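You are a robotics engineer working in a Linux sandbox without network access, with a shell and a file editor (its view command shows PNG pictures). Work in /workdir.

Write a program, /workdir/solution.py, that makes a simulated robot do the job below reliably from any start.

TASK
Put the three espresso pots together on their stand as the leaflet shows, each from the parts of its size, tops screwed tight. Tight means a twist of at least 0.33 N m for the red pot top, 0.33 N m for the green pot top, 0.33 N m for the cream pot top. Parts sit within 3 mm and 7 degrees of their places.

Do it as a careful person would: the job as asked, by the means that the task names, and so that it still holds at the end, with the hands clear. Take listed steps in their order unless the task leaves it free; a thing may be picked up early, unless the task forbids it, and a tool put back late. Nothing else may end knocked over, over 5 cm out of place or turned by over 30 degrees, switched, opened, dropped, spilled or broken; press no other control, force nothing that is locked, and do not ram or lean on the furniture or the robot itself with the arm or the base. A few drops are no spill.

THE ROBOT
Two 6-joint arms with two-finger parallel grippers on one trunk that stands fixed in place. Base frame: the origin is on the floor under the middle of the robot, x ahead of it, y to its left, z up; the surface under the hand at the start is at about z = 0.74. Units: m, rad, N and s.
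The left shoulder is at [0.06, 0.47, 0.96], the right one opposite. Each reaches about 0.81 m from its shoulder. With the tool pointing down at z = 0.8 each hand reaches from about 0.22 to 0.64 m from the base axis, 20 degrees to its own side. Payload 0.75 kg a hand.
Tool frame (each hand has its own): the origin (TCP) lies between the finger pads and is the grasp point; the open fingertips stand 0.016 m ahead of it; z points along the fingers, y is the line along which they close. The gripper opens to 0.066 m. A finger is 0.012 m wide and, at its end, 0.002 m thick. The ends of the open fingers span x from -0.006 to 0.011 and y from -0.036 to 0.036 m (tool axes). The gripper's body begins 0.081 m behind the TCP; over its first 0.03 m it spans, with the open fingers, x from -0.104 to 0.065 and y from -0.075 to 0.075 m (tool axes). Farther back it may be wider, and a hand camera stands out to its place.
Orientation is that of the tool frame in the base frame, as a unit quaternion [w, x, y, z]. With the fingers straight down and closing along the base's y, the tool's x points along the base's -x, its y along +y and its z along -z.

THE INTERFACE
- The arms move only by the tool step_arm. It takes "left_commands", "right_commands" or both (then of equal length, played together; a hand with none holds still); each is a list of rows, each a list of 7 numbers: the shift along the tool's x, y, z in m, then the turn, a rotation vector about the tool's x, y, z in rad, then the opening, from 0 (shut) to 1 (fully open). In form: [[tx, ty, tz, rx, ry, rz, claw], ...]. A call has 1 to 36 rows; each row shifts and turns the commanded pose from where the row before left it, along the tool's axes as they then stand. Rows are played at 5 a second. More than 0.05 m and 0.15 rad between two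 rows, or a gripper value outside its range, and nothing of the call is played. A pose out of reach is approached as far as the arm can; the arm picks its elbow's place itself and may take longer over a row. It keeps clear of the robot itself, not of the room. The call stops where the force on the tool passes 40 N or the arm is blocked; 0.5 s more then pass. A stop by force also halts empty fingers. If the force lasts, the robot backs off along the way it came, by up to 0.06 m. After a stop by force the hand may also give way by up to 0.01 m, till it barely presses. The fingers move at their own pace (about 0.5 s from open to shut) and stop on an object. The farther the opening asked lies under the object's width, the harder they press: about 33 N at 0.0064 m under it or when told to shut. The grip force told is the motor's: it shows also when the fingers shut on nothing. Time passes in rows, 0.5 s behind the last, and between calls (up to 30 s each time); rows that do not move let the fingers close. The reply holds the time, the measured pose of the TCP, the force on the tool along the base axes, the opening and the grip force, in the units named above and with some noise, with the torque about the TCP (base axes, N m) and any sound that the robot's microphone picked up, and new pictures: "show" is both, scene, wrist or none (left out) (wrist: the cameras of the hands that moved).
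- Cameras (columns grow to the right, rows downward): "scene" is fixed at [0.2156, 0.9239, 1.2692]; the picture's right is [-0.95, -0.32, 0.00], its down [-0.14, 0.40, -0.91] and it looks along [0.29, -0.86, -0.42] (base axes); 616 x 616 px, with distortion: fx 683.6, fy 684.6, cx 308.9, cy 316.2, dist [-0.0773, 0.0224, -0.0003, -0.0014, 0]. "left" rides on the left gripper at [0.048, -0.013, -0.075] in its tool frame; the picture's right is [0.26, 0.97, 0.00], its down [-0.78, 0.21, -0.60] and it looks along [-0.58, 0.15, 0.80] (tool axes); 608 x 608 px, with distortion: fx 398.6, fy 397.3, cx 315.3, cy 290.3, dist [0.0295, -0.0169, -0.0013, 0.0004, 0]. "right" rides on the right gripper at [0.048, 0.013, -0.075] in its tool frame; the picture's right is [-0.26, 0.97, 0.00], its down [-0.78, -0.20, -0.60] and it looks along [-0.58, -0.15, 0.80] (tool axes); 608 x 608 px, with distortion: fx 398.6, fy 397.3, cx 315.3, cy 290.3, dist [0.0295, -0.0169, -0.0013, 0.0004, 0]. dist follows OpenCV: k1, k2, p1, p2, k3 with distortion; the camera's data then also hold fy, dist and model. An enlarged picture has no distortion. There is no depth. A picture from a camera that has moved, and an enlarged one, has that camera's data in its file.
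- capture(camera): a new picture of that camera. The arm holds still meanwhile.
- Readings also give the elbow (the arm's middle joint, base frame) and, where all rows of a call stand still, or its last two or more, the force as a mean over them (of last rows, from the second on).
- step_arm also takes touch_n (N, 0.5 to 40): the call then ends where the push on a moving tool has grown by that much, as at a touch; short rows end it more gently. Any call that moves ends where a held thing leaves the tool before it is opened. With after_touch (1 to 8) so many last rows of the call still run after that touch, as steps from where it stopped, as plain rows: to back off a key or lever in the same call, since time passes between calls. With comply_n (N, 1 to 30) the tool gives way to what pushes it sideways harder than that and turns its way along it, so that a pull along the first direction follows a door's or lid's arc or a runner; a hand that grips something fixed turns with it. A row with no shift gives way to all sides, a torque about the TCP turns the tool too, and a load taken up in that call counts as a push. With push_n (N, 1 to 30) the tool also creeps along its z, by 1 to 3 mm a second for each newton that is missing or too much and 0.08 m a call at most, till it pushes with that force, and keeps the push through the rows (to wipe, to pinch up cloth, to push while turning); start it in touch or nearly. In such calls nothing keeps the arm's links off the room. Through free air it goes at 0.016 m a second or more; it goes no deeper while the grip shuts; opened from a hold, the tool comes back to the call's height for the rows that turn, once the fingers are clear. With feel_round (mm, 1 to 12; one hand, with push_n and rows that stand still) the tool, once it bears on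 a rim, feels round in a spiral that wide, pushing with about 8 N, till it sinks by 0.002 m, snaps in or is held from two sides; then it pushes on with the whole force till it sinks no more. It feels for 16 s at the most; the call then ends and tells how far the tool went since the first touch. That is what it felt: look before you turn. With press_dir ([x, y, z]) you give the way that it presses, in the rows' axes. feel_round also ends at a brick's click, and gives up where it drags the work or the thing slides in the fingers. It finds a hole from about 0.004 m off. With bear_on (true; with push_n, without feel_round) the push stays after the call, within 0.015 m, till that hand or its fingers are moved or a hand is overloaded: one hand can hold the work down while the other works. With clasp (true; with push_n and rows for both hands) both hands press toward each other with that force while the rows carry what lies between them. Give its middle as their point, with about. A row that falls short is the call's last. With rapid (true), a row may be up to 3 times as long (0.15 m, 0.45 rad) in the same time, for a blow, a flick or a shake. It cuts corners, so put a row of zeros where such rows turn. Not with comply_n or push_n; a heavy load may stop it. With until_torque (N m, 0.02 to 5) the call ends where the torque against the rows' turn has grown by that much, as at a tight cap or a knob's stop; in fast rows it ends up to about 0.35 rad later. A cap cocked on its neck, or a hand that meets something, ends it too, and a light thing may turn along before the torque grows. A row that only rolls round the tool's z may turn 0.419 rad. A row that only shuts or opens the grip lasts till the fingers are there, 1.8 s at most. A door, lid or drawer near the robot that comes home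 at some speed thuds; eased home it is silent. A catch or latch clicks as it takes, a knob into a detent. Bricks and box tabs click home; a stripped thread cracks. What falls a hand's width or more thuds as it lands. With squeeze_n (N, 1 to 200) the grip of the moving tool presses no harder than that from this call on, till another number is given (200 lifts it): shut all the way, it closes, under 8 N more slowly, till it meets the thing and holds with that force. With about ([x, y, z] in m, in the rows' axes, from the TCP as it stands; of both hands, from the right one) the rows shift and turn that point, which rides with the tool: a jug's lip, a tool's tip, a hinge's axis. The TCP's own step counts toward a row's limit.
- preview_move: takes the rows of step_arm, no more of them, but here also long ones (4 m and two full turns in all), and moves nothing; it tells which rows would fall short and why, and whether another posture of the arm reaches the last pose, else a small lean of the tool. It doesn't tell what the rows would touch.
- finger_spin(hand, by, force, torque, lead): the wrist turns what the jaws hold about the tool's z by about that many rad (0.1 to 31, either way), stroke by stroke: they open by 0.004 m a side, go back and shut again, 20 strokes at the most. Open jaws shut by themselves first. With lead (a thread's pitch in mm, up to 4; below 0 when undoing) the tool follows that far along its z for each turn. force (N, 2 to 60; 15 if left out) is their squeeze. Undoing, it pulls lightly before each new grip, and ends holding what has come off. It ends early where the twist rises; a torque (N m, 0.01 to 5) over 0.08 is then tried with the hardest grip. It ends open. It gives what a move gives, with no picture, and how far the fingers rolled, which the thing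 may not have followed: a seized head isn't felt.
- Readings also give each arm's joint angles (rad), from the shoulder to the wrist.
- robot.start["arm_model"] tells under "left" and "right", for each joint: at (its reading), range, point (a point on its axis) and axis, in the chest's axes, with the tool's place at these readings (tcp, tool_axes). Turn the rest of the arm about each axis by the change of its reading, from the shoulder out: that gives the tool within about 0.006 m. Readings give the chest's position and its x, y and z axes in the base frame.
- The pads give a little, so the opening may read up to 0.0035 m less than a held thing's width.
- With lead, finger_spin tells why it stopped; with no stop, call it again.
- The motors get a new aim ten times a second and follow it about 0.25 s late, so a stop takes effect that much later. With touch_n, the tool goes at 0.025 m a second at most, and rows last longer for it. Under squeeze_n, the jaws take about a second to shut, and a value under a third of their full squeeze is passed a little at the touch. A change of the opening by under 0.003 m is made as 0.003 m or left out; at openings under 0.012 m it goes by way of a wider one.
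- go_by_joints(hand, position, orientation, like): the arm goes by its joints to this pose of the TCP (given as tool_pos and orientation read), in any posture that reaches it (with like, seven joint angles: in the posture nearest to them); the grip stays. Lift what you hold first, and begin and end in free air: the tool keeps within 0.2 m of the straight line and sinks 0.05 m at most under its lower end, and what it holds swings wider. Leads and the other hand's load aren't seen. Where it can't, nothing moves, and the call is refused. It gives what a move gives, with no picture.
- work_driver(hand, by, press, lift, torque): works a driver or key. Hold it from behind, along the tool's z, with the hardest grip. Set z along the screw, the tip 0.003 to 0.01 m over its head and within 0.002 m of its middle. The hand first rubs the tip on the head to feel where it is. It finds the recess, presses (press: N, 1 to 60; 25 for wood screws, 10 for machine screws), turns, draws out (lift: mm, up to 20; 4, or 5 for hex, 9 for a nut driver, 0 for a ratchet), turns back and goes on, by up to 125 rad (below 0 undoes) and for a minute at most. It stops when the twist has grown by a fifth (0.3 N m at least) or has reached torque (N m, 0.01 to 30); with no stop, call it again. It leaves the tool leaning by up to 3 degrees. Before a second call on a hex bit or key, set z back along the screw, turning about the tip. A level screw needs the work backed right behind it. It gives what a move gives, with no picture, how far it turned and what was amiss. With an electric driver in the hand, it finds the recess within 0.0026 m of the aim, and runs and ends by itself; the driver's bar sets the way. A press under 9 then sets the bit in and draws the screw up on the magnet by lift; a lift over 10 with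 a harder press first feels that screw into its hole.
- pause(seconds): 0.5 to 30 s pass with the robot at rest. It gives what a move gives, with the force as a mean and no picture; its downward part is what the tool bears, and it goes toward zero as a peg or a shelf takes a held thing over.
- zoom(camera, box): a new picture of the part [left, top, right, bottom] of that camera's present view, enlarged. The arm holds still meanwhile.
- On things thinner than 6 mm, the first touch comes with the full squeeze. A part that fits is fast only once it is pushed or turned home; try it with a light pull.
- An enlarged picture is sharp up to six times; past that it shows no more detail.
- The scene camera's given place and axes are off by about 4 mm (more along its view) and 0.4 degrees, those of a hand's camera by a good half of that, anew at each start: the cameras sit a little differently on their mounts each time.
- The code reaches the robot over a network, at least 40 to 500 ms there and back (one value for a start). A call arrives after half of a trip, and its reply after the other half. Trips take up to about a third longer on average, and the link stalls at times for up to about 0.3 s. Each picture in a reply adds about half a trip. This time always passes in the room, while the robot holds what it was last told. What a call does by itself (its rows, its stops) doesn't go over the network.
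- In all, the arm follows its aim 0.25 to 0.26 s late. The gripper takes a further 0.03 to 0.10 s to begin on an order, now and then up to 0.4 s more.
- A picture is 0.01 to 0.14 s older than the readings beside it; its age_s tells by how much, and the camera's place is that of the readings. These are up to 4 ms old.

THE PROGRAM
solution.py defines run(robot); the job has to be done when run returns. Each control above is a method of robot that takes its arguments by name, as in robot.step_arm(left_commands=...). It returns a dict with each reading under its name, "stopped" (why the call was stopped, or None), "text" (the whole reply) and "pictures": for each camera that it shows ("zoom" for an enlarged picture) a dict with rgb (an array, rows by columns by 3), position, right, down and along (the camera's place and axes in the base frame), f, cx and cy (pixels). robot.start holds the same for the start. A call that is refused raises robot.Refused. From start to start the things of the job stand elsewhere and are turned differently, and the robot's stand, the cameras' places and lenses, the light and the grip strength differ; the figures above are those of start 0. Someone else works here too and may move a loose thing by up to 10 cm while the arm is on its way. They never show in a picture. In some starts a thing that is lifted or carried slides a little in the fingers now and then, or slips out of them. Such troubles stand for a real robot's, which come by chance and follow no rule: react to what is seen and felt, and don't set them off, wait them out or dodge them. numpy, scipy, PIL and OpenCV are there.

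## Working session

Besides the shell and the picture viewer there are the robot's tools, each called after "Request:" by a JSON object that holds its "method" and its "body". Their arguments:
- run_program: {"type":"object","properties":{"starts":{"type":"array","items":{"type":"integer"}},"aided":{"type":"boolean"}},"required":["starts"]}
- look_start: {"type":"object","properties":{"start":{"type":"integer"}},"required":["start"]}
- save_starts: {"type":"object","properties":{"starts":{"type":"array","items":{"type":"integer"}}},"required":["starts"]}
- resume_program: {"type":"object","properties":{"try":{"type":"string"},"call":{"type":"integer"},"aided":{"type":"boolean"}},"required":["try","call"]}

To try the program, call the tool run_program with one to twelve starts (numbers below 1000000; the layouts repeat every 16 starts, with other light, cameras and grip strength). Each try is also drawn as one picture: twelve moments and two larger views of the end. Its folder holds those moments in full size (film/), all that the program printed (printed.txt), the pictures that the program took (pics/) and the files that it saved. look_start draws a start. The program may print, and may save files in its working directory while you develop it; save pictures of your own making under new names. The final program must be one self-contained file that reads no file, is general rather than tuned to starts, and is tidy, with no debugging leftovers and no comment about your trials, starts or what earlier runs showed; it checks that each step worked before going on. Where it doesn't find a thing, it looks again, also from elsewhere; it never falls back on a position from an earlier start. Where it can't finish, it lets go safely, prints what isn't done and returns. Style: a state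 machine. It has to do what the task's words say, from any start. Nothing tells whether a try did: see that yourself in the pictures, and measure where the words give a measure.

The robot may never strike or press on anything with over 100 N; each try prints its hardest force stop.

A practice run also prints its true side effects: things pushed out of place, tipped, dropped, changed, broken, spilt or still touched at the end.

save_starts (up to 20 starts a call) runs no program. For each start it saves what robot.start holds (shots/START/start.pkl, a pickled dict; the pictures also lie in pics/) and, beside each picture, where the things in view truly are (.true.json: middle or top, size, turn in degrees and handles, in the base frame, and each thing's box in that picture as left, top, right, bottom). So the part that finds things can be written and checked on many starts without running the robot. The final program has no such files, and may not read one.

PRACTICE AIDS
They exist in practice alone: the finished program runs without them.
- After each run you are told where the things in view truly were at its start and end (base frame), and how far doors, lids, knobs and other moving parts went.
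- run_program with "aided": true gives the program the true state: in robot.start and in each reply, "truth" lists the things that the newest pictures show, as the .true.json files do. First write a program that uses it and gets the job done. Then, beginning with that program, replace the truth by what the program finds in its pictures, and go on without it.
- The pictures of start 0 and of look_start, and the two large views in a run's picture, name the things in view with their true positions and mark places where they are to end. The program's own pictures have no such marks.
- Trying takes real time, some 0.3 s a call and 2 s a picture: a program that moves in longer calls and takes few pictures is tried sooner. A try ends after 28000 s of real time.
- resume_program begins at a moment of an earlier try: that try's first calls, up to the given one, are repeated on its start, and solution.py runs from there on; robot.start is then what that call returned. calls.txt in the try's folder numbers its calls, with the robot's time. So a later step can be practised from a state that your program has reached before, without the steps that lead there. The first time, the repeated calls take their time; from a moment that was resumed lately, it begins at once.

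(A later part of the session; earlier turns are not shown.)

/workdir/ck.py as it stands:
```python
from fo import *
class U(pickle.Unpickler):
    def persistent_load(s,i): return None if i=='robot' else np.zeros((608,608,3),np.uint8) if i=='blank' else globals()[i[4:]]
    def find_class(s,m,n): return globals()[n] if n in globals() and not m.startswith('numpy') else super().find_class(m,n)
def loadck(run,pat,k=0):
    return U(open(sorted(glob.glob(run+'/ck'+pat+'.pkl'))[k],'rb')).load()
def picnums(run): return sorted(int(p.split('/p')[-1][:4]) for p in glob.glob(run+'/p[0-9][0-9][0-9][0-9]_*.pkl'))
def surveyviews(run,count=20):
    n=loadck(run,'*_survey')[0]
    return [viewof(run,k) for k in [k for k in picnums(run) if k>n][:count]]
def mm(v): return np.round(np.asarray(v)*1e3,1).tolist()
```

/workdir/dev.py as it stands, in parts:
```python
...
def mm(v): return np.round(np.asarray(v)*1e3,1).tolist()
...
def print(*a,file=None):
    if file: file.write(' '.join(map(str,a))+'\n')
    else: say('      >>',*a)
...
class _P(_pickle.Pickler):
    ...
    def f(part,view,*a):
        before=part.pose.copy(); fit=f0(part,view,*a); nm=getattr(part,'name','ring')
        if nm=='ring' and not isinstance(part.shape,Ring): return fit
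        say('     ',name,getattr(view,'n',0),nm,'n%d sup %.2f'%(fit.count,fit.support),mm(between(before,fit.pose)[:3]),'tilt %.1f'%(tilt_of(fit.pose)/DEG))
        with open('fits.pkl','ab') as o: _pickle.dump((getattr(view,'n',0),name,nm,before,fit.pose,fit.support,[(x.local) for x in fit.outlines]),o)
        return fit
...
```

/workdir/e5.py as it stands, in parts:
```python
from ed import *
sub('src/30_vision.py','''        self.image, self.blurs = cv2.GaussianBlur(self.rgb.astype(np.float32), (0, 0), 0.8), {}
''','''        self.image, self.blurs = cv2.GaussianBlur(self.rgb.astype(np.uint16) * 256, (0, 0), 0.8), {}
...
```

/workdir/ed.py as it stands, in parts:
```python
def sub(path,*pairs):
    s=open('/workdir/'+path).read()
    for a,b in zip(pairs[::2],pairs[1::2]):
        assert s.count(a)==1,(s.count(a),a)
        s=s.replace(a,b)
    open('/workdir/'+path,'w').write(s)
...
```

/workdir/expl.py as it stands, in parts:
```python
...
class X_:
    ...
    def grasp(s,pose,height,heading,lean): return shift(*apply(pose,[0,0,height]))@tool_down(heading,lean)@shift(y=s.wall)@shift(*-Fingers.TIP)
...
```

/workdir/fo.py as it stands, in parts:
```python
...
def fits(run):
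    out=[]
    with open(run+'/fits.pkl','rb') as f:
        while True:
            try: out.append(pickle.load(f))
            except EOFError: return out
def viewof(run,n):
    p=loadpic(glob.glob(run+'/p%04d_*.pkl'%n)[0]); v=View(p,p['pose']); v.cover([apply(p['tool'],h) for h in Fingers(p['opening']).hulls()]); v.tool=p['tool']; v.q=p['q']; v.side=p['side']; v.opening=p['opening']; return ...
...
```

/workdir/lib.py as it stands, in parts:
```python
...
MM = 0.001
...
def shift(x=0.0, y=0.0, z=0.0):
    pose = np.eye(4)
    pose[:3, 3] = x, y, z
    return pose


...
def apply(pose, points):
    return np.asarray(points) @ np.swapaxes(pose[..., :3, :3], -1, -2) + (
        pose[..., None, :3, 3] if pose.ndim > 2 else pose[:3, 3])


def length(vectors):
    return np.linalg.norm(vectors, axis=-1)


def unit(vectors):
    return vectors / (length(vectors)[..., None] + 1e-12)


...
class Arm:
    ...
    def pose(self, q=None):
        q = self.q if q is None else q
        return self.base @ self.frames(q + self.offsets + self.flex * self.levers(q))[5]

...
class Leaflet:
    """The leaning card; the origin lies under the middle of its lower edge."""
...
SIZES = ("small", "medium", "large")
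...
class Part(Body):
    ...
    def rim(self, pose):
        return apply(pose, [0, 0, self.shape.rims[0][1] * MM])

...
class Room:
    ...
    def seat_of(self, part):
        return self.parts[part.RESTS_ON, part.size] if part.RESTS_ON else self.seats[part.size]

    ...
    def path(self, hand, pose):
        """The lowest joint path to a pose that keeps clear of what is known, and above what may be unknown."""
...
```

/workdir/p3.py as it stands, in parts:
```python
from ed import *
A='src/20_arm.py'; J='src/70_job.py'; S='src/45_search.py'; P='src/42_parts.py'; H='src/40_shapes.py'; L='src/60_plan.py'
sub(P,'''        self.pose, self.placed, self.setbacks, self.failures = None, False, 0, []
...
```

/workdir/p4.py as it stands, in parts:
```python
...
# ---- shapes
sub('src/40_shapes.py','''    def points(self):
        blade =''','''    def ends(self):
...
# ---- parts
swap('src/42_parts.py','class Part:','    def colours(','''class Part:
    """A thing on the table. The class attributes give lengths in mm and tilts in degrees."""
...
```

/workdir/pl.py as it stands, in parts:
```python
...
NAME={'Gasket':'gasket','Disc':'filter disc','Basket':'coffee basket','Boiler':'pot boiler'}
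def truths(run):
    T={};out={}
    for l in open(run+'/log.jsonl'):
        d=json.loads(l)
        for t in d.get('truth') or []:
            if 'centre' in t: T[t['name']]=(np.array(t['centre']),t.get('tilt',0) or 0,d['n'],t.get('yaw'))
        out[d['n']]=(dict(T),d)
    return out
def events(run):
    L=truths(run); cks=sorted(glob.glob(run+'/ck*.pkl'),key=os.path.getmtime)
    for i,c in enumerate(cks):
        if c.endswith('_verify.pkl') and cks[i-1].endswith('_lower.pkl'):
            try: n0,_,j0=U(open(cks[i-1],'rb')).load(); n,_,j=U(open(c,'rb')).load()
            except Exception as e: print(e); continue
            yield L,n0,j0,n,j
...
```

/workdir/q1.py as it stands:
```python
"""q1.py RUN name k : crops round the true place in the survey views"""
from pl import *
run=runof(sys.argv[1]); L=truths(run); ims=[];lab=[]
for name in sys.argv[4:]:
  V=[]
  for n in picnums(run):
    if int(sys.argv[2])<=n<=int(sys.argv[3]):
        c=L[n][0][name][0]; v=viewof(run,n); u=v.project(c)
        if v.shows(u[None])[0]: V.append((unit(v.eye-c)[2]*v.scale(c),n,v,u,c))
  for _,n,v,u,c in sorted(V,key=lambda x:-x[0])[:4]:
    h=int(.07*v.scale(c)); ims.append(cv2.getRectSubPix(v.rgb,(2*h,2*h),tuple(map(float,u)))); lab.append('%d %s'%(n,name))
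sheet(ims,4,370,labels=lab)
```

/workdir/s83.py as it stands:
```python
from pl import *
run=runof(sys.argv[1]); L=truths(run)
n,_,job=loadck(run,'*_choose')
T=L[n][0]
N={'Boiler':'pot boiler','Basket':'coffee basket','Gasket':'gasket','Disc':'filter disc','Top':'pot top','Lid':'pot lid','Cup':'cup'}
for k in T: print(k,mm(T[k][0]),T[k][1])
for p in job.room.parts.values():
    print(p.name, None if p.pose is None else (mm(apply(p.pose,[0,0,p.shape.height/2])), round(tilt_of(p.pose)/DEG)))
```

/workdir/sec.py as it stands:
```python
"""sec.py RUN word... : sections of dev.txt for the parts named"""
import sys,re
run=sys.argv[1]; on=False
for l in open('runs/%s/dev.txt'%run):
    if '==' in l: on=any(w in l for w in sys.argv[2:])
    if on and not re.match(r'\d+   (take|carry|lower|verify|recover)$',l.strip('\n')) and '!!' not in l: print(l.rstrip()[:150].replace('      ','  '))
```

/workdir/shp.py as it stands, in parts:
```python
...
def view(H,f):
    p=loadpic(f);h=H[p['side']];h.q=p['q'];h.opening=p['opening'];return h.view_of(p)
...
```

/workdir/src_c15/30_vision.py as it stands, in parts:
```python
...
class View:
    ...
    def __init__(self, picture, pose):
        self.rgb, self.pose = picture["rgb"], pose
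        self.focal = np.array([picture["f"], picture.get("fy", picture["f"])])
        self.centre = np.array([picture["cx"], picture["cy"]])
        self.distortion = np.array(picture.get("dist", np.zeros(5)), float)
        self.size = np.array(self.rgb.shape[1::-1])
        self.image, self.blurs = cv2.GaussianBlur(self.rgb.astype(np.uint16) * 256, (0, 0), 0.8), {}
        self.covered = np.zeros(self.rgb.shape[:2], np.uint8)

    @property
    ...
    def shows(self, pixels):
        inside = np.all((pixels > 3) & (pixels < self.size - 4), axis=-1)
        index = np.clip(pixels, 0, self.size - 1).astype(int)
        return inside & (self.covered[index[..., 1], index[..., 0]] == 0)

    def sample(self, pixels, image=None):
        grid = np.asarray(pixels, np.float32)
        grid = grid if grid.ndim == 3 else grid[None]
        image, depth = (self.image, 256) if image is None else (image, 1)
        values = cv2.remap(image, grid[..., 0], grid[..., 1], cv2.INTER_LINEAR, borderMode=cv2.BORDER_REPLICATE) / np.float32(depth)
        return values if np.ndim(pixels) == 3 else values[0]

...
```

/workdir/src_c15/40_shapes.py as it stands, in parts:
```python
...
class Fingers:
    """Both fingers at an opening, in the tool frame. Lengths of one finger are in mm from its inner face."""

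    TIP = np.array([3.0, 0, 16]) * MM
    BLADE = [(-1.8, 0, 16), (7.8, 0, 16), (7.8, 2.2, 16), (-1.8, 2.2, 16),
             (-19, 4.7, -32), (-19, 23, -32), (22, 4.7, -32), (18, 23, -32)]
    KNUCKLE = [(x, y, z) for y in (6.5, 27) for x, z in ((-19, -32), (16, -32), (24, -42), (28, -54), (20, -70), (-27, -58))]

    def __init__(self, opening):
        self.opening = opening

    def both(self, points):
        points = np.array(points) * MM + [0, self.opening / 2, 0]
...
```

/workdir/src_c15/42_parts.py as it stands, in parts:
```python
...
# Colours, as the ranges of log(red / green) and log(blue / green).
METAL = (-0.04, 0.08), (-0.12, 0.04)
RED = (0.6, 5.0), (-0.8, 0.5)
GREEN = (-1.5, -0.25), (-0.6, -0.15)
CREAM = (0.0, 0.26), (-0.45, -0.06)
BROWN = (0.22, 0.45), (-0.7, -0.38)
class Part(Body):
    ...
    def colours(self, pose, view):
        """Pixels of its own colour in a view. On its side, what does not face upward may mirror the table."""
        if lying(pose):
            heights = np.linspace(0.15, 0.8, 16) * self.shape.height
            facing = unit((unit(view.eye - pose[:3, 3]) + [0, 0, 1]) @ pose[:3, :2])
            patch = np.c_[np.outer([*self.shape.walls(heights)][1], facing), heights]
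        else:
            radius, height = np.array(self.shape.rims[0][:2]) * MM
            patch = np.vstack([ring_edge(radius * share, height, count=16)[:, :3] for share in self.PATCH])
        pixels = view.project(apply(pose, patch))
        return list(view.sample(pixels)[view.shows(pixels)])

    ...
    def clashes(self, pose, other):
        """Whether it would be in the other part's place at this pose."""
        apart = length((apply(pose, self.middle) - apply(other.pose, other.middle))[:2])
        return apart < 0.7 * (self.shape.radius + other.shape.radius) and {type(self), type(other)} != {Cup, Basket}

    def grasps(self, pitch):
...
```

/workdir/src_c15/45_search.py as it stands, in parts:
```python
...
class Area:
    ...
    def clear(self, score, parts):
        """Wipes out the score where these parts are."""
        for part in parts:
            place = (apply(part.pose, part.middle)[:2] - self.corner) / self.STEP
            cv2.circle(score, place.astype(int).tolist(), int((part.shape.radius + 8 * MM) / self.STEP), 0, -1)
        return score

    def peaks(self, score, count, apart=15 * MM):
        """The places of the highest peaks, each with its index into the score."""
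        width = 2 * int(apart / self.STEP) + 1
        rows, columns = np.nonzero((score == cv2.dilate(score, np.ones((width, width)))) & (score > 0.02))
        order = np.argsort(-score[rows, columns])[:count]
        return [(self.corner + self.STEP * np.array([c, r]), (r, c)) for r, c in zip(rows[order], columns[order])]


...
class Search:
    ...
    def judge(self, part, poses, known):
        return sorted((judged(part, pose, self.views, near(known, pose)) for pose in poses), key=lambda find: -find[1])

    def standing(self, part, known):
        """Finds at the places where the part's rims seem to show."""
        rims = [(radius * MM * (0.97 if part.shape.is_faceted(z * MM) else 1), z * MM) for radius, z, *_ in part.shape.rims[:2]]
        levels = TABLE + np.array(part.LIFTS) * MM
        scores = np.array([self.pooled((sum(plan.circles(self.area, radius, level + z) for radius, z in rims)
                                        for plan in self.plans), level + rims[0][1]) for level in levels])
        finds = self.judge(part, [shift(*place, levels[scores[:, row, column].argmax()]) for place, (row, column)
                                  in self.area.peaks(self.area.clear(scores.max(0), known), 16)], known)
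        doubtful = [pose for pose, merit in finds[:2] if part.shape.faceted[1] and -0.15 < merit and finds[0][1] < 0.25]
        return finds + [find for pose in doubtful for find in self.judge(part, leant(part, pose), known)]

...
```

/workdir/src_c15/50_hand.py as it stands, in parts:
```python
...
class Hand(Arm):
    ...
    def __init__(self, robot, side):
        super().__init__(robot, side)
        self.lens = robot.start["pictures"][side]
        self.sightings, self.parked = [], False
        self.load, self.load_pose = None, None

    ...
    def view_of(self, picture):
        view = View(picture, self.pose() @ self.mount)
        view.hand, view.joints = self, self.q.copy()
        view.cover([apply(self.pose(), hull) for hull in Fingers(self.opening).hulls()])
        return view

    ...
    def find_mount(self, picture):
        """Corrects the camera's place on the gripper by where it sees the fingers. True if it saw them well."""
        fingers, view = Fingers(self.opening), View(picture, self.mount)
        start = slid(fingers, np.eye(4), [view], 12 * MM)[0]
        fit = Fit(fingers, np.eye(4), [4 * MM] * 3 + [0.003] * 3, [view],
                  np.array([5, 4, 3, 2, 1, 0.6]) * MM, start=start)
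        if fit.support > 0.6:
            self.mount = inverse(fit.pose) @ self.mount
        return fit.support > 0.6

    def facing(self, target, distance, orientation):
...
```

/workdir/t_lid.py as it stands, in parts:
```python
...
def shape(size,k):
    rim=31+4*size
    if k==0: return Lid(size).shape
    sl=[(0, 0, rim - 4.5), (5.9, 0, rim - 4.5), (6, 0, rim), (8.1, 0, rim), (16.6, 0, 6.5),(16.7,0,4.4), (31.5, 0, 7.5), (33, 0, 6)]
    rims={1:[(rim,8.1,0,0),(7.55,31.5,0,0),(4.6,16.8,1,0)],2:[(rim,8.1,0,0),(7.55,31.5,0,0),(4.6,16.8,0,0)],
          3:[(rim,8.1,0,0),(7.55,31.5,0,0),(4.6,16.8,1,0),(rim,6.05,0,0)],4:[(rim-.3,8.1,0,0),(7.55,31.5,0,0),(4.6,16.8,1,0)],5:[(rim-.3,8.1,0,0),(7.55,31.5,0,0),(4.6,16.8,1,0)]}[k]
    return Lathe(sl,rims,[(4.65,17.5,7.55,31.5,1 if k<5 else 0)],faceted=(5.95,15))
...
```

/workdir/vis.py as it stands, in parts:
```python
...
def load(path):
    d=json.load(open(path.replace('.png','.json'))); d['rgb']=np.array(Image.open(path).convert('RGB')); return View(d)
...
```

```bash
cd /workdir; python3 - <<'E'
from ed import *
sub('src/30_vision.py','''        self.covered = np.zeros(self.rgb.shape[:2], np.uint8)
''','''        self.covered, self.balance = np.zeros(self.rgb.shape[:2], np.uint8), np.ones(3)
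''')
sub('src/42_parts.py','''METAL = (-0.04, 0.08), (-0.12, 0.04)''','''METAL = (-0.04, 0.09), (-0.13, 0.05)''',
'''CREAM = (0.0, 0.26), (-0.45, -0.06)''','''CREAM = (-0.01, 0.24), (-0.43, -0.03)''',
'''        return list(view.sample(pixels)[view.shows(pixels)])''','''        return list(np.minimum(view.sample(pixels)[view.shows(pixels)] * view.balance, 255 * view.balance.min()))''',
'''        return apart < 0.7 * (self.shape.radius + other.shape.radius) and {type(self), type(other)} != {Cup, Basket}
''','''        return apart < 0.7 * (self.shape.radius + other.shape.radius) and not self.nests(other)

    def nests(self, other):
        return {type(self), type(other)} == {Cup, Basket}
''')
sub('src/45_search.py','''        finds = self.judge(part, [shift(*place, levels[scores[:, row, column].argmax()]) for place, (row, column)
                                  in self.area.peaks(self.area.clear(scores.max(0), known), 16)], known)
''','''        score = self.area.clear(scores.max(0), [other for other in known if not part.nests(other)])
        finds = self.judge(part, [shift(*place, levels[scores[:, row, column].argmax()])
                                  for place, (row, column) in self.area.peaks(score, 16)], known)
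''')
sub('src/50_hand.py','''        self.sightings, self.parked = [], False
''','''        self.sightings, self.parked, self.balance = [], False, np.ones(3)
''','''        view.hand, view.joints = self, self.q.copy()
''','''        view.hand, view.joints, view.balance = self, self.q.copy(), self.balance
''','''        """Corrects the camera's place on the gripper by where it sees the fingers. True if it saw them well."""''',
'''        """Corrects the camera's place on the gripper, and its colour cast, by how it sees the fingers."""''',
'''        return fit.support > 0.6
''','''        pixels = view.rgb[self.view_of(picture).covered > 0].astype(float)
        grey = pixels[pixels.sum(1) <= np.percentile(pixels.sum(1), 75)].mean(0)
        self.balance = Fingers.COLOUR * grey[1] / grey
''')
sub('src/40_shapes.py','''    TIP = np.array([3.0, 0, 16]) * MM
''','''    TIP, COLOUR = np.array([3.0, 0, 16]) * MM, np.array([1.07, 1, 0.89])
''')
E
cat ed.py; head -c 3000 runs/050_start82/dev.txt; python3 s83.py 050_start82 | head -30
```

```text
def sub(path,*pairs):
    s=open('/workdir/'+path).read()
    for a,b in zip(pairs[::2],pairs[1::2]):
        assert s.count(a)==1,(s.count(a),a)
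        s=s.replace(a,b)
    open('/workdir/'+path,'w').write(s)
def swap(path,start,end,new):
    s=open('/workdir/'+path).read(); assert s.count(start)==1,(s.count(start),start)
    i=s.index(start); j=s.index(end,i+1) if end else len(s)
    open('/workdir/'+path,'w').write(s[:i]+new+s[j:])
0   calibrate
36   survey
      cpu 36 s
      missing [] bare 18
77 == approach small boiler left cost 2.32 final True pitch 1.00 at [785.9, 305.1, 740.9]
      examined 79 small boiler n226 sup 0.50 [-1.7, -0.2, 1.5] tilt 0.9
79   align
      flat_fit 81 small boiler n183 sup 0.09 [-0.2, -1.7, -0.9] tilt 0.3
      >> The small boiler is no longer seen.
      !! locate None open 58.9
81   locate
      >> No hand can take the small boiler where it is seen.
      !! locate None open 66.0
87   locate
      >> No hand can take the small boiler where it is seen.
      !! locate None open 66.0
93   locate
99 == approach medium boiler left cost 0.77 final True pitch 0.70 at [553.9, 333.2, 748.3]
      examined 101 medium boiler n224 sup 0.51 [-2.1, -0.9, 0.4] tilt 0.3
101   take
      open 53.0 of 53.3
110   carry
      held_fit 112 medium boiler n151 sup 0.50 [-0.6, 0.3, 0.1] tilt 0.4
      seat_fit 113 ring n32 sup 0.74 [0.8, 0.5, 0.0] tilt 0.0
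113   lower
      held_fit 115 medium boiler n151 sup 0.50 [-0.2, 0.1, 0.0] tilt 0.6
      settled 115 116 True [-0.3, -0.2, -0.5]
      sink 116 121 [-0.2, -0.3, 6.3] q [-0.9   0.89  1.12  0.2   0.45 -0.3 ]
121   lower
      held_fit 123 medium boiler n152 sup 0.51 [-0.3, 0.0, 0.2] tilt 0.5
      settled 123 135 True [-0.5, -0.4, -4.4]
      sink 135 139 [0.6, -0.4, 6.2] q [-0.91  0.89  1.13  0.22  0.43 -0.29]
139   lower
      held_fit 141 medium boiler n158 sup 0.55 [1.5, -1.2, -1.7] tilt 0.6
      settled 141 153 False [1.2, -0.4, -3.7]
      sink 153 159 [1.6, -1.6, 2.4] q [-0.9   0.89  1.12  0.23  0.45 -0.4 ]
161   verify
      examined 163 medium boiler n204 sup 0.44 [-3.4, 2.5, 2.4] tilt 1.8
      placed_fit 163 medium boiler n199 sup 0.49 [1.3, -0.3, 1.1] tilt 0.1
      offset [1.2, -0.2, -0.0] choose True True TRUE [-0.0, -0.2, 0.0] tilt 0 yaw 105.0 (0)
163 == approach large boiler left cost 0.12 final True pitch 0.25 at [376.6, 282.0, 750.2]
      examined 165 large boiler n217 sup 0.51 [-0.1, 1.1, -1.2] tilt 0.2
165   take
      open 61.4 of 61.3
173   carry
      held_fit 175 large boiler n165 sup 0.54 [0.2, -0.2, -0.5] tilt 0.2
      seat_fit 176 ring n39 sup 0.60 [0.1, 0.5, -0.0] tilt 0.0
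176   lower
      held_fit 178 large boiler n164 sup 0.56 [-0.7, 0.2, 0.6] tilt 0.1
      settled 178 179 True [-0.2, 0.1, 0.4]
      sink 179 186 [0.4, 0.3, 2.3] q [-0.76  0.76  1.21 -0.    0.95  0.04]
188   verify
      examined 190 large boiler n210 sup 0.46 [-1.1, 1.8, 3.1] tilt 0.9
      placed_fit 190 large boiler n210 sup 0.49 [1.0, -0.6, 0.8] tilt 0.0
      offset [1.0, -0.6, -0.0] choose True True TRUE [-0.3, -0.5, 0.0] tilt 0 yaw -29.0 (0)
      >> No hand can take the small boiler where it is seen.
      !! locate None open 66.0
190   locate
      >> No hand can take the small boiler where it is seen.
      !! locate None open 66.0
196   locate
      >> No hand can take the small boiler where it is seen.
      !! locate None open 66.0
202   locate
      >> No hand can take the small boiler where it ipot stand [449.0, 27.0, 749.0] 0
small pot boiler [785.0, 303.0, 765.0] 0
small coffee basket [661.0, -317.0, 763.0] 0
small gasket [396.0, -289.0, 757.0] 0
small filter disc [310.0, -371.0, 757.0] 0
red pot lid [503.0, -199.0, 764.0] 0
medium pot boiler [553.0, 332.0, 777.0] 0
medium coffee basket [558.0, -300.0, 777.0] 0
medium gasket [390.0, -376.0, 757.0] 0
medium filter disc [323.0, -195.0, 757.0] 0
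green pot lid [696.0, -536.0, 756.0] 0
large pot boiler [377.0, 282.0, 781.0] 0
large coffee basket [514.0, -535.0, 771.0] 0
large gasket [403.0, -201.0, 757.0] 0
large filter disc [317.0, -283.0, 757.0] 0
cream pot lid [478.0, -294.0, 764.0] 0
small boiler ([785.9, 305.1, 765.9], 0)
medium boiler ([553.9, 333.2, 777.3], 0)
large boiler ([376.6, 282.0, 783.2], 0)
small basket ([663.9, -317.5, 761.8], 0)
medium basket ([562.4, -300.4, 776.5], 0)
large basket ([516.0, -533.3, 770.9], 0)
small gasket ([397.8, -288.0, 755.5], 0)
medium gasket ([391.7, -375.5, 756.3], 0)
large gasket ([403.7, -199.9, 756.1], 0)
small disc ([311.4, -369.3, 758.3], 0)
medium disc ([325.0, -194.0, 757.1], 0)
large disc ([317.4, -281.8, 757.6], 0)
small top ([285.7, 417.3, 777.5], 0)
medium top ([443.0, 466.1, 781.0], 0)
```

```bash
cd /workdir; python3 - <<'E'
from pl import *
run='runs/050_start82'; L=truths(run); last=None
for n in sorted(L):
    t=L[n][0].get('small pot boiler')
    if t is not None and (last is None or length(t[0]-last)>.002): print(n,mm(t[0]),t[1],L[n][1]['call']); last=t[0]
n,_,job=loadck(run,'0093_*')
print(job.room.leaflet, job.room.parts[Boiler,0].pose)
print(apply(job.room.leaflet,Leaflet.CORNERS))
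E
ls runs/050_start82/film runs/050_start82/*.png | head -30; python3 q1.py 050_start82 80 95 "small pot boiler"
```

```text
1 [785.0, 303.0, 765.0] 0 go_by_joints
80 [830.0, 271.0, 765.0] 0 step_arm
81 [863.0, 247.0, 765.0] 0 zoom
[[ 0.996  0.084 -0.002  0.657]
 [-0.084  0.996  0.002  0.01 ]
 [ 0.002 -0.002  1.     0.743]
 [ 0.     0.     0.     1.   ]] [[ 0.977 -0.211  0.     0.856]
 [ 0.211  0.977  0.     0.25 ]
 [ 0.     0.     1.     0.744]
 [ 0.     0.     0.     1.   ]]
[[ 0.824  0.208  1.007]
 [ 0.675  0.22   0.747]
 [ 0.64  -0.2    0.747]
 [ 0.789 -0.212  1.007]]
runs/050_start82/film.png

runs/050_start82/film:
00_0s.png
01_47s.png
02_96s.png
03_189s.png
04_270s.png
05_378s.png
06_525s.png
07_719s.png
08_935s.png
09_1155s.png
10_1349s.png
11_1521s.png
```

View /workdir/v/a.png

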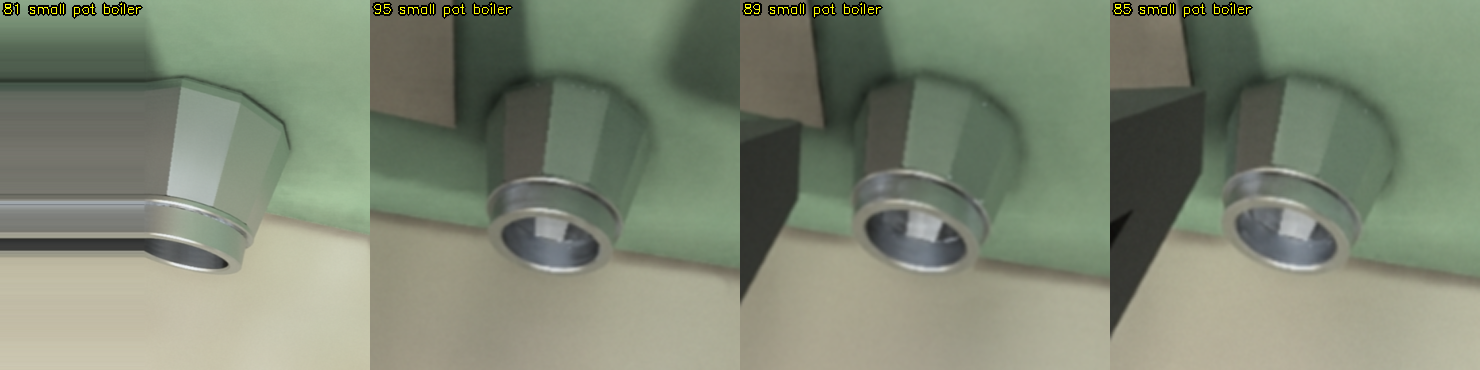

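```bash
cd /workdir; cat > mv.py <<'E'
from pl import *
for run in sorted(glob.glob('runs/04[0-9]*')+glob.glob('runs/05*')+glob.glob('runs/03[5-9]*')):
    if not os.path.exists(run+'/log.jsonl'): continue
    last={}; ev=[]
    for l in open(run+'/log.jsonl'):
        d=json.loads(l)
        tools=[np.array(d[s+'_tool_pos']) for s in('left','right') if s+'_tool_pos' in d]
        for t in d.get('truth') or []:
            if 'centre' not in t: continue
            c=np.array(t['centre']); k=t['name']
            if k not in last: last[k]=[c,c,False,d['n']]
            p=last[k]
            if length(c-p[1])>.006 and length(p[1]-p[0])<.003 and abs(c[2]-p[0][2])<.012 and not p[2] and min(length(x-p[0]) for x in tools)>.05:
                ev.append((k,d['n'],p[0],round(min(length(x-p[0]) for x in tools),3)))
            if tools and min(length(x-p[0]) for x in tools)<.035: p[2]=True
            p[1]=c
            for e in ev:
                if e[0]==k and d['n']<=e[1]+4: last[k+'!']=[c,t.get('tilt')]
    for e in ev: print(run[5:],e[0],e[1],mm(e[2]),'->',mm(last[e[0]+'!'][0]),last[e[0]+'!'][1],'d=%.0f'%(1e3*length(e[2]-last[e[0]+'!'][0])),'tool',e[3])
E
python3 mv.py
```

```text
043_start37 medium coffee basket 734 [557.0, -128.0, 759.0] -> [558.0, -148.0, 759.0] 75 d=20 tool 0.275
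043_start37 medium gasket 734 [408.0, -348.0, 757.0] -> [386.0, -363.0, 757.0] 0 d=27 tool 0.134
043_start37 cream pot lid 734 [490.0, -260.0, 764.0] -> [476.0, -282.0, 764.0] 0 d=26 tool 0.147
043_start38 green pot lid 1384 [637.0, -632.0, 756.0] -> [701.0, -628.0, 756.0] 0 d=64 tool 0.076
048_start57 small coffee basket 231 [679.0, -105.0, 763.0] -> [746.0, -38.0, 754.0] 63 d=95 tool 0.087
049_start68 medium pot boiler 108 [701.0, 246.0, 769.0] -> [689.0, 339.0, 769.0] 0 d=94 tool 0.088
049_start76 red pot lid 971 [299.0, -56.0, 756.0] -> [323.0, -149.0, 756.0] 0 d=96 tool 0.067
050_start80 small coffee basket 218 [712.0, -334.0, 763.0] -> [791.0, -345.0, 754.0] 63 d=80 tool 0.064
050_start82 small pot boiler 80 [785.0, 303.0, 765.0] -> [863.0, 247.0, 765.0] 0 d=96 tool 0.093
050_start83 small gasket 755 [408.0, -360.0, 757.0] -> [418.0, -348.0, 757.0] 0 d=16 tool 0.465
050_start83 small filter disc 755 [328.0, -448.0, 757.0] -> [345.0, -442.0, 757.0] 0 d=18 tool 0.546
050_start83 large gasket 755 [408.0, -272.0, 757.0] -> [411.0, -260.0, 757.0] 0 d=12 tool 0.386
050_start83 large filter disc 755 [328.0, -360.0, 757.0] -> [338.0, -354.0, 757.0] 0 d=12 tool 0.464
050_start83 cream pot lid 755 [490.0, -360.0, 764.0] -> [500.0, -341.0, 764.0] 0 d=21 tool 0.477
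050_start86 small coffee basket 211 [704.0, -402.0, 763.0] -> [760.0, -456.0, 754.0] 63 d=78 tool 0.082
050_start87 large pot boiler 138 [422.0, 360.0, 781.0] -> [493.0, 337.0, 781.0] 0 d=75 tool 0.092
050_start93 small filter disc 255 [328.0, -398.0, 757.0] -> [322.0, -398.0, 757.0] 0 d=6 tool 0.103
050_start93 medium filter disc 255 [328.0, -222.0, 757.0] -> [322.0, -222.0, 757.0] 0 d=6 tool 0.115
050_start93 large filter disc 255 [328.0, -310.0, 757.0] -> [322.0, -310.0, 757.0] 0 d=6 tool 0.064
```

```bash
cd /workdir; python3 sec.py 050_start86 "small basket" | head -70; echo ------; python3 sec.py 050_start80 "small basket" | head -70
```

```text
209 == approach small basket right cost 0.99 final True pitch 0.60 at [712.3, -399.2, 738.0]
  examined 212 small basket n93 sup 0.07 [-30.3, 10.4, -3.0] tilt 12.1
  >> The small basket is not where it was.
212   locate
  cpu 50 s
218 == approach small basket right cost 2.32 final True pitch 0.80 at [781.9, -464.9, 744.1]
  examined 220 small basket n157 sup 0.68 [0.1, 0.6, -0.5] tilt 63.6
220   align
  flat_fit 222 small basket n208 sup 0.66 [-1.6, 0.8, 1.1] tilt 63.6
  open 42.6 of 43.8
  >> In state carry: the right arm was stopped: stopped in row 5 (right hand): the held thing left the tool; the commanded pose is now the measure
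235   locate
  cpu 44 s
  >> No hand can take the small basket where it is seen.
241   locate
  cpu 43 s
------
216 == approach small basket right cost 0.75 final True pitch 0.70 at [723.8, -337.5, 738.4]
  examined 219 small basket n193 sup 0.21 [26.1, 5.2, 11.0] tilt 12.0
  >> The small basket is not where it was.
219   locate
  cpu 48 s
  >> No hand can take the small basket where it is seen.
225   locate
  cpu 47 s
  >> No hand can take the small basket where it is seen.
231   locate
  cpu 44 s
310 == approach small basket right cost 7.96 final True pitch 0.20 at [823.5, -348.4, 740.8]
  examined 312 small basket n126 sup 0.70 [0.1, -1.0, 2.1] tilt 64.1
312   align
  flat_fit 314 small basket n118 sup 0.71 [-0.1, -3.6, 3.5] tilt 63.4
  unsettled 316 321 [-0.2, 0.7, -1.7, -2.7, -13.5, -3.9]
  open 42.2 of 43.8
  held_fit 326 small basket n107 sup 0.56 [0.8, -0.7, 0.9] tilt 1.7
  seat_fit 327 small boiler n224 sup 0.43 [-0.3, -0.0, 0.8] tilt 0.0
  held_fit 329 small basket n107 sup 0.58 [0.0, -0.2, 0.1] tilt 0.3
  settled 329 330 True [-0.1, -0.2, 0.6]
  examined 334 small basket n60 sup 0.60 [-1.2, -0.8, -2.8] tilt 0.3
  placed_fit 334 small basket n60 sup 0.60 [-1.2, -0.8, -2.8] tilt 0.3
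  offset [0.0, 0.0, 0.0] choose True True TRUE [-1.0, 1.0, -0.5] tilt 0 yaw -111.0 (0)
```

```bash
cd /workdir; python3 sec.py 050_start87 "large basket" | head -70; echo ------; python3 sec.py 050_start80 "large basket" | head -70
```

```text
228 == approach large basket right cost 3.80 final False pitch 0.70 at [734.2, -452.4, 744.5]
  examined 230 large basket n161 sup 0.67 [0.9, -0.5, -2.8] tilt 0.5
  open 58.9 of 59.8
  held_fit 239 large basket n136 sup 0.77 [0.7, 0.3, -1.0] tilt 0.4
  held_fit 241 large basket n135 sup 0.78 [0.0, 0.0, 0.0] tilt 0.1
  settled 241 245 True [0.4, -0.1, -0.7]
  sink 245 248 [-0.4, 0.2, -0.3] q [ 0.98  0.69  1.58 -1.03  0.49  1.48]
250 == approach large basket left cost 0.94 final True pitch 0.70 at [450.0, -40.0, 740.0]
  examined 253 large basket n162 sup 0.67 [-0.2, -1.1, 0.4] tilt 0.1
253 == approach large basket left cost 0.96 final True pitch 0.85 at [449.9, -41.2, 740.4]
  examined 255 large basket n164 sup 0.67 [-1.5, 0.8, 0.9] tilt 0.6
  open 58.5 of 59.8
  held_fit 263 large basket n138 sup 0.73 [-0.2, 0.7, 0.1] tilt 0.7
  seat_fit 264 large boiler n92 sup 0.47 [0.7, 0.5, 0.2] tilt 0.0
  held_fit 266 large basket n138 sup 0.63 [0.7, 0.1, -0.1] tilt 0.0
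  settled 266 271 True [0.3, -0.4, -2.3]
  examined 275 large basket n92 sup 0.41 [-6.6, -0.5, -1.3] tilt 2.5
  placed_fit 275 large basket n120 sup 0.33 [9.0, 5.7, 11.2] tilt 16.7
  >> The large basket is not seen in its place.
  offset [0.0, 0.0, 0.0] verify False True TRUE [4.0, 0.0, 9.5] tilt 15 yaw 3.0 (0)
  examined 277 large basket n98 sup 0.36 [17.5, -14.7, -5.3] tilt 11.6
  placed_fit 277 large basket n120 sup 0.35 [11.3, -4.9, 11.8] tilt 17.1
  >> The large basket is not seen in its place.
  offset [0.0, 0.0, 0.0] locate False True TRUE [4.0, 0.0, 9.5] tilt 15 yaw 3.0 (0)
277   locate
  cpu 62 s
  >> No hand can take the large basket where it is seen.
283   locate
  cpu 67 s
  >> No hand can take the large basket where it is seen.
289   locate
  cpu 70 s
  >> No hand can take the large basket where it is seen.
295   locate
  cpu 69 s
  >> No hand can take the large basket where it is seen.
301   locate
  cpu 64 s
  >> No hand can take the large basket where it is seen.
307   locate
  cpu 36 s
313 == approach large basket left cost 12.54 final False pitch 0.10 at [729.1, 65.3, 745.0]
  examined 315 large basket n146 sup 0.39 [-75.6, 32.3, 11.7] tilt 77.4
  >> The large basket is not where it was.
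315   locate
  cpu 39 s
  >> No hand can take the large basket where it is seen.
321   locate
  cpu 36 s
  >> No hand can take the large basket where it is seen.
327   locate
  cpu 42 s
333   survey
  cpu 171 s
  missing ['large basket'] bare 63
------
256 == approach large basket right cost 1.19 final True pitch 0.90 at [765.6, -572.0, 738.0]
  examined 258 large basket n158 sup 0.73 [2.4, -1.8, 1.0] tilt 0.3
258   align
  flat_fit 260 large basket n168 sup 0.68 [0.0, 0.9, 1.8] tilt 0.5
  open 59.1 of 59.8
  held_fit 270 large basket n163 sup 0.66 [-1.7, 0.6, 0.6] tilt 1.3
  seat_fit 271 large boiler n134 sup 0.45 [0.8, -0.1, -0.3] tilt 0.0
  held_fit 273 large basket n162 sup 0.58 [1.0, 0.1, -0.0] tilt 0.3
  settled 273 274 True [0.2, 0.1, 0.3]
  examined 278 large basket n110 sup 0.30 [5.5, -0.3, 12.8] tilt 11.2
  placed_fit 278 large basket n106 sup 0.26 [6.0, 4.4, 3.5] tilt 6.8
  >> The large basket is not seen in its place.
  offset [0.0, 0.0, 0.0] verify False True TRUE [4.0, -1.0, 9.5] tilt 17 yaw 125.0 (0)
  examined 280 large basket n127 sup 0.24 [7.9, 3.5, 13.1] tilt 13.3
  placed_fit 280 large basket n115 sup 0.25 [7.5, 4.3, 1.6] tilt 5.8
  >> The large basket is not seen in its place.
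  offset [0.0, 0.0, 0.0] locate False True TRUE [4.0, -1.0, 9.5] tilt 17 yaw 125.0 (0)
280   locate
  cpu 77 s
  >> No hand can take the large basket where it is seen.
287   locate
  cpu 88 s
  examined 296 large basket n70 sup 0.31 [13.4, -4.1, -4.0] tilt 14.5
  placed_fit 296 large basket n120 sup 0.39 [10.5, -5.2, 13.1] tilt 16.9
  seat_fit 296 large boiler n116 sup 0.42 [-1.9, 0.5, 0.0] tilt 0.0
  offset [12.4, -5.7, 13.1] verify False True TRUE [4.0, -1.0, 9.5] tilt 17 yaw 125.0 (0)
  examined 298 large basket n126 sup 0.41 [11.2, -2.6, 12.2] tilt 15.9
  placed_fit 298 large basket n127 sup 0.39 [11.6, -3.4, 13.1] tilt 16.8
  seat_fit 298 large boiler n124 sup 0.37 [-1.5, 1.1, 0.1] tilt 0.0
  >> The large basket does not sit well.
  offset [11.6, -3.4, 13.1] choose False True TRUE [4.0, -1.0, 9.5] tilt 17 yaw 125.0 (0)
  >> No hand can take the small basket where it is seen.
298   locate
  cpu 42 s
  >> No hand can take the small basket where it is seen.
304   locate
  cpu 41 s
334 == approach large basket right cost 0.87 final True pitch 0.60 at [547.4, -29.2, 773.3]
  examined 336 large basket n121 sup 0.49 [-1.2, -0.5, -1.3] tilt 16.7
336   align
  flat_fit 338 large basket n112 sup 0.69 [2.2, -0.5, -0.0] tilt 17.0
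  open 58.4 of 59.8
  held_fit 345 large basket n132 sup 0.73 [4.1, -4.2, -2.1] tilt 6.0
  seat_fit 346 large boiler n113 sup 0.39 [-0.5, 0.3, 0.2] tilt 0.0
  held_fit 348 large basket n132 sup 0.60 [-0.5, -0.3, 0.2] tilt 0.3
  settled 348 355 True [-0.1, 0.4, -2.3]
  placed_fit 359 large basket n120 sup 0.75 [-0.2, 0.9, -0.1] tilt 0.0
  offset [0.0, 0.0, 0.0] choose True True TRUE [1.0, 0.0, -0.5] tilt 0 yaw 117.0 (0)
```

```bash
cd /workdir; python3 pl.py 043 048 049 050; python3 - <<'E'
import pickle,numpy as np
np.set_printoptions(precision=1,suppress=True,linewidth=200)
R=pickle.load(open('/workdir/pl.pkl','rb'))
for s in range(3):
    B=[r for r in R if r[0]=='Basket' and r[3]==s]
    bad=[r for r in B if r[13]>1.5 or r[14]>3]
    print('size',s,len(B),'bad',len(bad),'err mean',np.mean([r[7:10] for r in B],0),'sd',np.std([r[7:10] for r in B],0))
    for r in (B if s==2 else bad): print('  ',r[1],r[2],r[4],r[5],'p%.2f'%r[6],np.array(r[7:11]),np.array(r[11:15]),'tip %.1f'%r[15],'BAD' if r in bad else '')
E
```

```text
size 0 33 bad 4 err mean [ 0.1  0.3 15.4] sd [1.4 1.3 4.2]
   049_start75 204 0 right p0.30 [-1.7  2.7 17.5  6. ] [-1.7  2.7 10.5 21. ] tip 31.1 BAD
   049_start75 229 1 right p0.50 [-0.5  4.1 20.5 21. ] [-1.1  2.8 10.5 22. ] tip 33.7 BAD
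   049_start76 213 0 right p0.60 [-2.4  3.2 19.5  5. ] [-2.4  3.2 10.5 23. ] tip 33.3 BAD
   050_start88 321 1 right p1.40 [-1.5  1.7 19.5  1. ] [-1.7  2.7 10.5 20. ] tip 24.8 BAD
size 1 37 bad 4 err mean [ 0.3  0.  15.4] sd [1.8 1.2 3.7]
   043_start35 299 0 right p0.60 [ 5.   0.4 10.5 18. ] [ 2.2  0.6  8.5 19. ] tip 41.9 BAD
   043_start39 329 0 right p0.85 [ 3.9 -1.6 14.5 10. ] [ 3.9 -1.6 10.5 21. ] tip 44.1 BAD
   043_start41 314 0 right p0.70 [ 5.4 -1.6 14.5 10. ] [ 4.6 -2.1 11.5 23. ] tip 41.3 BAD
   049_start69 246 1 right p1.20 [-2.  -0.2 18.5  2. ] [-3.1  0.7  9.5 16. ] tip 40.8 BAD
size 2 35 bad 7 err mean [ 0.1 -0.2 14.4] sd [2.2 1.5 3.1]
   043_start33 261 0 right p1.00 [-4.9 -1.1  9.5 17. ] [ 1.   0.2 -0.5  0. ] tip 51.3 
   043_start34 262 0 right p0.80 [-3.4 -1.2  8.5 12. ] [ 1.4  0.2 -1.5  0. ] tip 51.5 
   043_start35 362 0 right p0.40 [ 0.8  0.7 10.5  1. ] [-1.4  0.1 -0.5  0. ] tip 47.4 
   043_start36 368 4 right p1.00 [-0.  -1.   5.5  2. ] [-1.   0.  -1.5  0. ] tip 53.2 
   043_start37 322 0 right p0.80 [-0.8  0.6 11.5  4. ] [-0.8  0.6 -0.5  0. ] tip 47.8 
   043_start38 367 0 right p0.50 [0.  0.  8.5 1. ] [-0.9  0.5 -0.5  0. ] tip 49.7 
   043_start39 493 2 left p1.10 [-1.2  7.  14.5 11. ] [ 0.4  5.8 10.5 19. ] tip 52.2 BAD
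   043_start40 411 0 right p0.70 [ 4.8 -1.5 10.5 16. ] [ 4.8 -1.5 10.5 18. ] tip 49.9 BAD
   043_start41 553 0 left p0.80 [-5.7  0.2 10.5 18. ] [-5.7  0.2 10.5 18. ] tip 50.2 BAD
   043_start42 324 0 right p0.50 [ 5.7 -2.8 13.5 11. ] [ 4.2 -2.8  9.5 16. ] tip 49.0 BAD
   048_start51 246 0 right p0.40 [-1.4  0.  14.5  0. ] [ 0.   0.  -0.5  0. ] tip 49.9 
   048_start57 317 0 left p0.80 [ 0.9  0.5 15.5  0. ] [ 0.9  0.5 -0.5  0. ] tip 50.1 
   049_start68 292 0 right p0.50 [ 0.   0.  15.5  0. ] [ 0.8  0.6 -0.5  0. ] tip 50.5 
   049_start69 307 0 right p0.80 [ 0.8 -0.5 13.5  1. ] [ 0.   0.  -0.5  0. ] tip 49.7 
   049_start70 297 0 right p0.50 [ 0.   0.  18.5  0. ] [ 0.   0.  -0.5  0. ] tip 48.4 
   049_start71 326 0 left p0.70 [ 0.   0.  15.5  1. ] [ 0.   0.  -0.5  0. ] tip 47.9 
   049_start72 270 0 right p0.70 [ 1.7 -1.5 15.5  1. ] [ 0.   0.  -0.5  0. ] tip 49.1 
   049_start73 286 0 left p0.80 [ 0.   0.  16.5  1. ] [ 0.   0.  -0.5  0. ] tip 50.6 
   049_start74 247 0 right p0.50 [-0.7 -0.7 14.5  0. ] [ 0.7 -0.7 -0.5  0. ] tip 49.0 
   049_start76 308 0 right p0.70 [ 0.9 -0.5 14.5  0. ] [ 0.5  0.9 -0.5  0. ] tip 49.8 
   049_start77 247 0 right p0.70 [ 0.   0.  14.5  0. ] [-0.8  0.6 -0.5  0. ] tip 49.7 
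   049_start78 231 0 right p0.60 [ 0.   0.  17.5  0. ] [ 0.   0.  -0.5  0. ] tip 48.8 
   049_start79 236 0 right p0.70 [ 0.   0.  18.5  0. ] [ 0.   0.  -0.5  0. ] tip 49.1 
   050_start80 276 0 right p0.90 [ 1.9 -0.5 17.5  0. ] [ 3.6 -2.1  9.5 17. ] tip 51.2 BAD
   050_start80 357 4 right p0.60 [-0.1 -1.4 16.5  0. ] [ 0.7 -0.7 -0.5  0. ] tip 49.7 
   050_start81 244 0 right p1.10 [-2.2  0.2 15.5  2. ] [-0.9 -0.4 -0.5  0. ] tip 50.4 
   050_start82 284 0 right p0.70 [-0.9 -0.4 16.5  1. ] [ 0.   0.  -0.5  0. ] tip 50.9 
   050_start85 267 0 right p0.85 [ 2.5 -1.3 16.5  0. ] [-0.3  1.  -0.5  0. ] tip 50.1 
   050_start86 320 0 right p0.50 [-0.8 -0.6 15.5  0. ] [ 0.   0.  -0.5  0. ] tip 49.4 
   050_start87 273 0 left p0.85 [ 2.   0.4 16.5  1. ] [ 3.9  0.7  9.5 15. ] tip 50.2 BAD
   050_start88 384 0 right p0.70 [ 2.9 -1.3 16.5  1. ] [ 3.8 -2.3 10.5 18. ] tip 50.9 BAD
   050_start89 357 0 left p0.80 [ 2.2  0.5 14.5  2. ] [-0.8 -0.6 -0.5  0. ] tip 50.4 
   050_start90 223 0 right p0.50 [ 0.   0.  16.5  0. ] [ 0.7 -0.7 -0.5  0. ] tip 50.6 
   050_start91 305 0 right p1.60 [ 0.4  0.9 18.5  2. ] [-0.4 -0.9 -0.5  0. ] tip 33.2 
   050_start93 243 0 right p0.70 [-0.8 -0.6 16.5  0. ] [-0.8 -0.6 -0.5  0. ] tip 51.1 
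```

```bash
cd /workdir; cat > b1.py <<'E'
from pl import *
for run in sorted(sum((glob.glob('runs/%s*'%a) for a in sys.argv[1:]),[])):
    F=fits(run) if os.path.exists(run+'/fits.pkl') else []
    for L,n0,j0,n,j in events(run):
        p=j.part; k=type(p).__name__
        if k!='Basket' or p.size!=2: continue
        nm='%s %s'%(SIZES[p.size],NAME[k]); sn='%s %s'%(SIZES[p.size],NAME['Boiler'])
        seat=j.room.seat_of(p); tool=j.hand.pose()
        ax=unit(tool[:3,Z]*[1,1,0]); ay=np.cross([0,0,1],ax); R=np.c_[ax,ay,[0,0,1]]
        sf=[f for f in F if f[1]=='seat_fit' and f[0]<=n0][-1]; hf=[f for f in F if f[1]=='held_fit' and f[0]<=n][-2:]
        def err(pose,name,m,h): return mm((apply(pose,[0,0,h/2])-L[m][0][name][0])@R)
        v=viewof(run,sf[0]); el=np.degrees(np.arcsin(unit(v.eye-seat.rim(seat.pose))[2]))
        print(run[5:],n,'p%.2f'%np.arccos(-j.way.grasp[2,2]),'el %.0f'%el,'seat',sf[0],err(sf[4],sn,sf[0],seat.shape.height),'held',[(f[0],err(f[4],nm,f[0],p.shape.height)) for f in hf],'boiler moved',mm((L[n-2][0][sn][0]-L[sf[0]][0][sn][0])@R),'off',mm((L[n-2][0][nm][0]-L[n-2][0][sn][0])@R)[:2])
E
python3 b1.py 049 050
```

```text
049_start68 292 p0.50 el 51 seat 285 [3.0, -6.2, 0.2] held [(284, [3.1, -6.2, 1.0]), (287, [2.8, -6.1, 1.3])] boiler moved [0.0, 0.0, 0.0] off [0.0, 0.0]
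049_start69 307 p0.80 el 40 seat 298 [-6.5, -1.6, 0.0] held [(297, [-8.7, -0.8, 2.1]), (300, [-7.9, -0.9, 1.3])] boiler moved [0.8, -0.5, 0.0] off [0.8, -0.5]
049_start70 297 p0.50 el 47 seat 287 [4.3, 2.4, 0.8] held [(286, [4.4, 2.4, 0.9]), (289, [4.2, 2.3, 1.1])] boiler moved [0.0, 0.0, 0.0] off [0.0, 0.0]
049_start71 326 p0.70 el 41 seat 315 [-5.3, 5.6, -0.1] held [(314, [-5.5, 6.2, 0.8]), (317, [-4.7, 5.7, 0.1])] boiler moved [0.0, 0.0, 0.0] off [0.0, 0.0]
049_start72 270 p0.70 el 39 seat 259 [-2.2, 4.2, 0.1] held [(258, [-3.8, 5.2, 2.1]), (261, [-3.1, 5.2, 1.6])] boiler moved [0.0, 0.0, 0.0] off [1.6, -1.5]
049_start73 286 p0.80 el 35 seat 275 [3.2, -6.1, 0.6] held [(274, [1.8, -5.9, 1.7]), (277, [3.4, -6.6, 1.6])] boiler moved [0.0, 0.0, 0.0] off [0.0, 0.0]
049_start74 247 p0.50 el 50 seat 234 [2.7, 7.1, 0.3] held [(233, [2.6, 6.6, 0.7]), (236, [4.1, 6.8, 1.3])] boiler moved [-0.7, 0.7, 0.0] off [-0.7, -0.7]
049_start76 308 p0.70 el 40 seat 295 [0.8, 2.6, -0.2] held [(294, [0.1, 2.4, 1.4]), (297, [-0.0, 3.0, 1.5])] boiler moved [0.0, 0.0, 0.0] off [0.9, -0.5]
049_start77 247 p0.70 el 43 seat 238 [1.3, 0.5, -0.1] held [(237, [0.4, 0.8, 1.2]), (240, [1.1, 0.1, 2.0])] boiler moved [0.0, 0.0, 0.0] off [0.0, 0.0]
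049_start78 231 p0.60 el 45 seat 226 [6.5, 0.8, 0.7] held [(225, [6.2, 1.3, 1.2]), (228, [6.5, 2.0, 1.4])] boiler moved [0.0, 0.0, 0.0] off [0.0, 0.0]
049_start79 236 p0.70 el 43 seat 231 [2.9, -3.7, -0.0] held [(230, [2.3, -2.8, 1.8]), (233, [2.3, -3.2, 1.6])] boiler moved [0.0, 0.0, 0.0] off [0.0, 0.0]
050_start80 276 p0.90 el 34 seat 271 [10.9, -4.8, -0.3] held [(270, [8.8, -3.8, 2.1]), (273, [10.2, -4.5, 1.6])] boiler moved [0.0, 0.0, 0.0] off [1.9, -0.5]
050_start80 357 p0.60 el 48 seat 346 [5.1, -11.4, -0.0] held [(345, [5.8, -9.8, 1.9]), (348, [4.9, -8.9, 0.8])] boiler moved [0.0, 0.0, 0.0] off [-0.2, -1.4]
050_start81 244 p1.10 el 29 seat 237 [-6.0, -0.2, -0.1] held [(236, [-4.0, 1.0, 0.4]), (239, [-3.8, 0.4, 1.1])] boiler moved [0.0, 0.0, 0.0] off [-2.2, 0.2]
050_start82 284 p0.70 el 43 seat 277 [1.8, -1.2, 0.1] held [(276, [2.1, -0.9, 1.2]), (279, [2.1, -1.2, 1.3])] boiler moved [0.0, 0.0, 0.0] off [-0.9, -0.4]
050_start85 267 p0.85 el 33 seat 260 [-3.5, 2.0, 0.3] held [(259, [-5.6, 3.9, 1.1]), (262, [-4.9, 3.6, 0.7])] boiler moved [0.0, 0.0, 0.0] off [2.5, -1.3]
050_start86 320 p0.50 el 49 seat 307 [5.0, 0.5, 0.2] held [(306, [4.9, 1.0, 0.6]), (309, [5.8, 0.9, 0.6])] boiler moved [0.0, 0.0, 0.0] off [-0.8, -0.6]
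050_start87 273 p0.85 el 38 seat 264 [-2.8, 7.8, 0.2] held [(263, [-4.2, 7.2, 2.5]), (266, [-3.9, 7.3, 1.2])] boiler moved [0.0, 0.0, 0.0] off [2.0, 0.4]
050_start88 384 p0.70 el 39 seat 378 [-4.9, 3.0, -0.3] held [(377, [-7.2, 3.6, 2.9]), (380, [-6.8, 4.4, 1.9])] boiler moved [0.0, 0.0, 0.0] off [2.9, -1.3]
050_start89 357 p0.80 el 36 seat 347 [4.0, -6.7, -0.1] held [(346, [2.3, -6.5, 1.8]), (349, [3.3, -6.2, 1.9])] boiler moved [0.0, 0.0, 0.0] off [2.2, 0.5]
050_start90 223 p0.50 el 49 seat 213 [2.4, 7.4, 0.2] held [(212, [2.4, 7.7, 0.9]), (215, [3.2, 7.5, 1.1])] boiler moved [0.0, 0.0, 0.0] off [0.0, 0.0]
050_start91 305 p1.60 el 25 seat 295 [-0.4, -4.3, -0.0] held [(294, [0.1, -5.0, 0.7]), (297, [-1.0, -5.3, 0.2])] boiler moved [0.0, 0.0, 0.0] off [0.4, 0.9]
050_start93 243 p0.70 el 44 seat 235 [1.0, 0.2, -0.2] held [(234, [0.9, 0.5, 1.3]), (237, [0.8, 0.9, 1.3])] boiler moved [0.0, 0.0, 0.0] off [-0.8, -0.6]
```

```bash
cd /workdir; python3 fo.py 050_start80 270 271 273 050_start88 377 378 380
```

```text
(no output)
```

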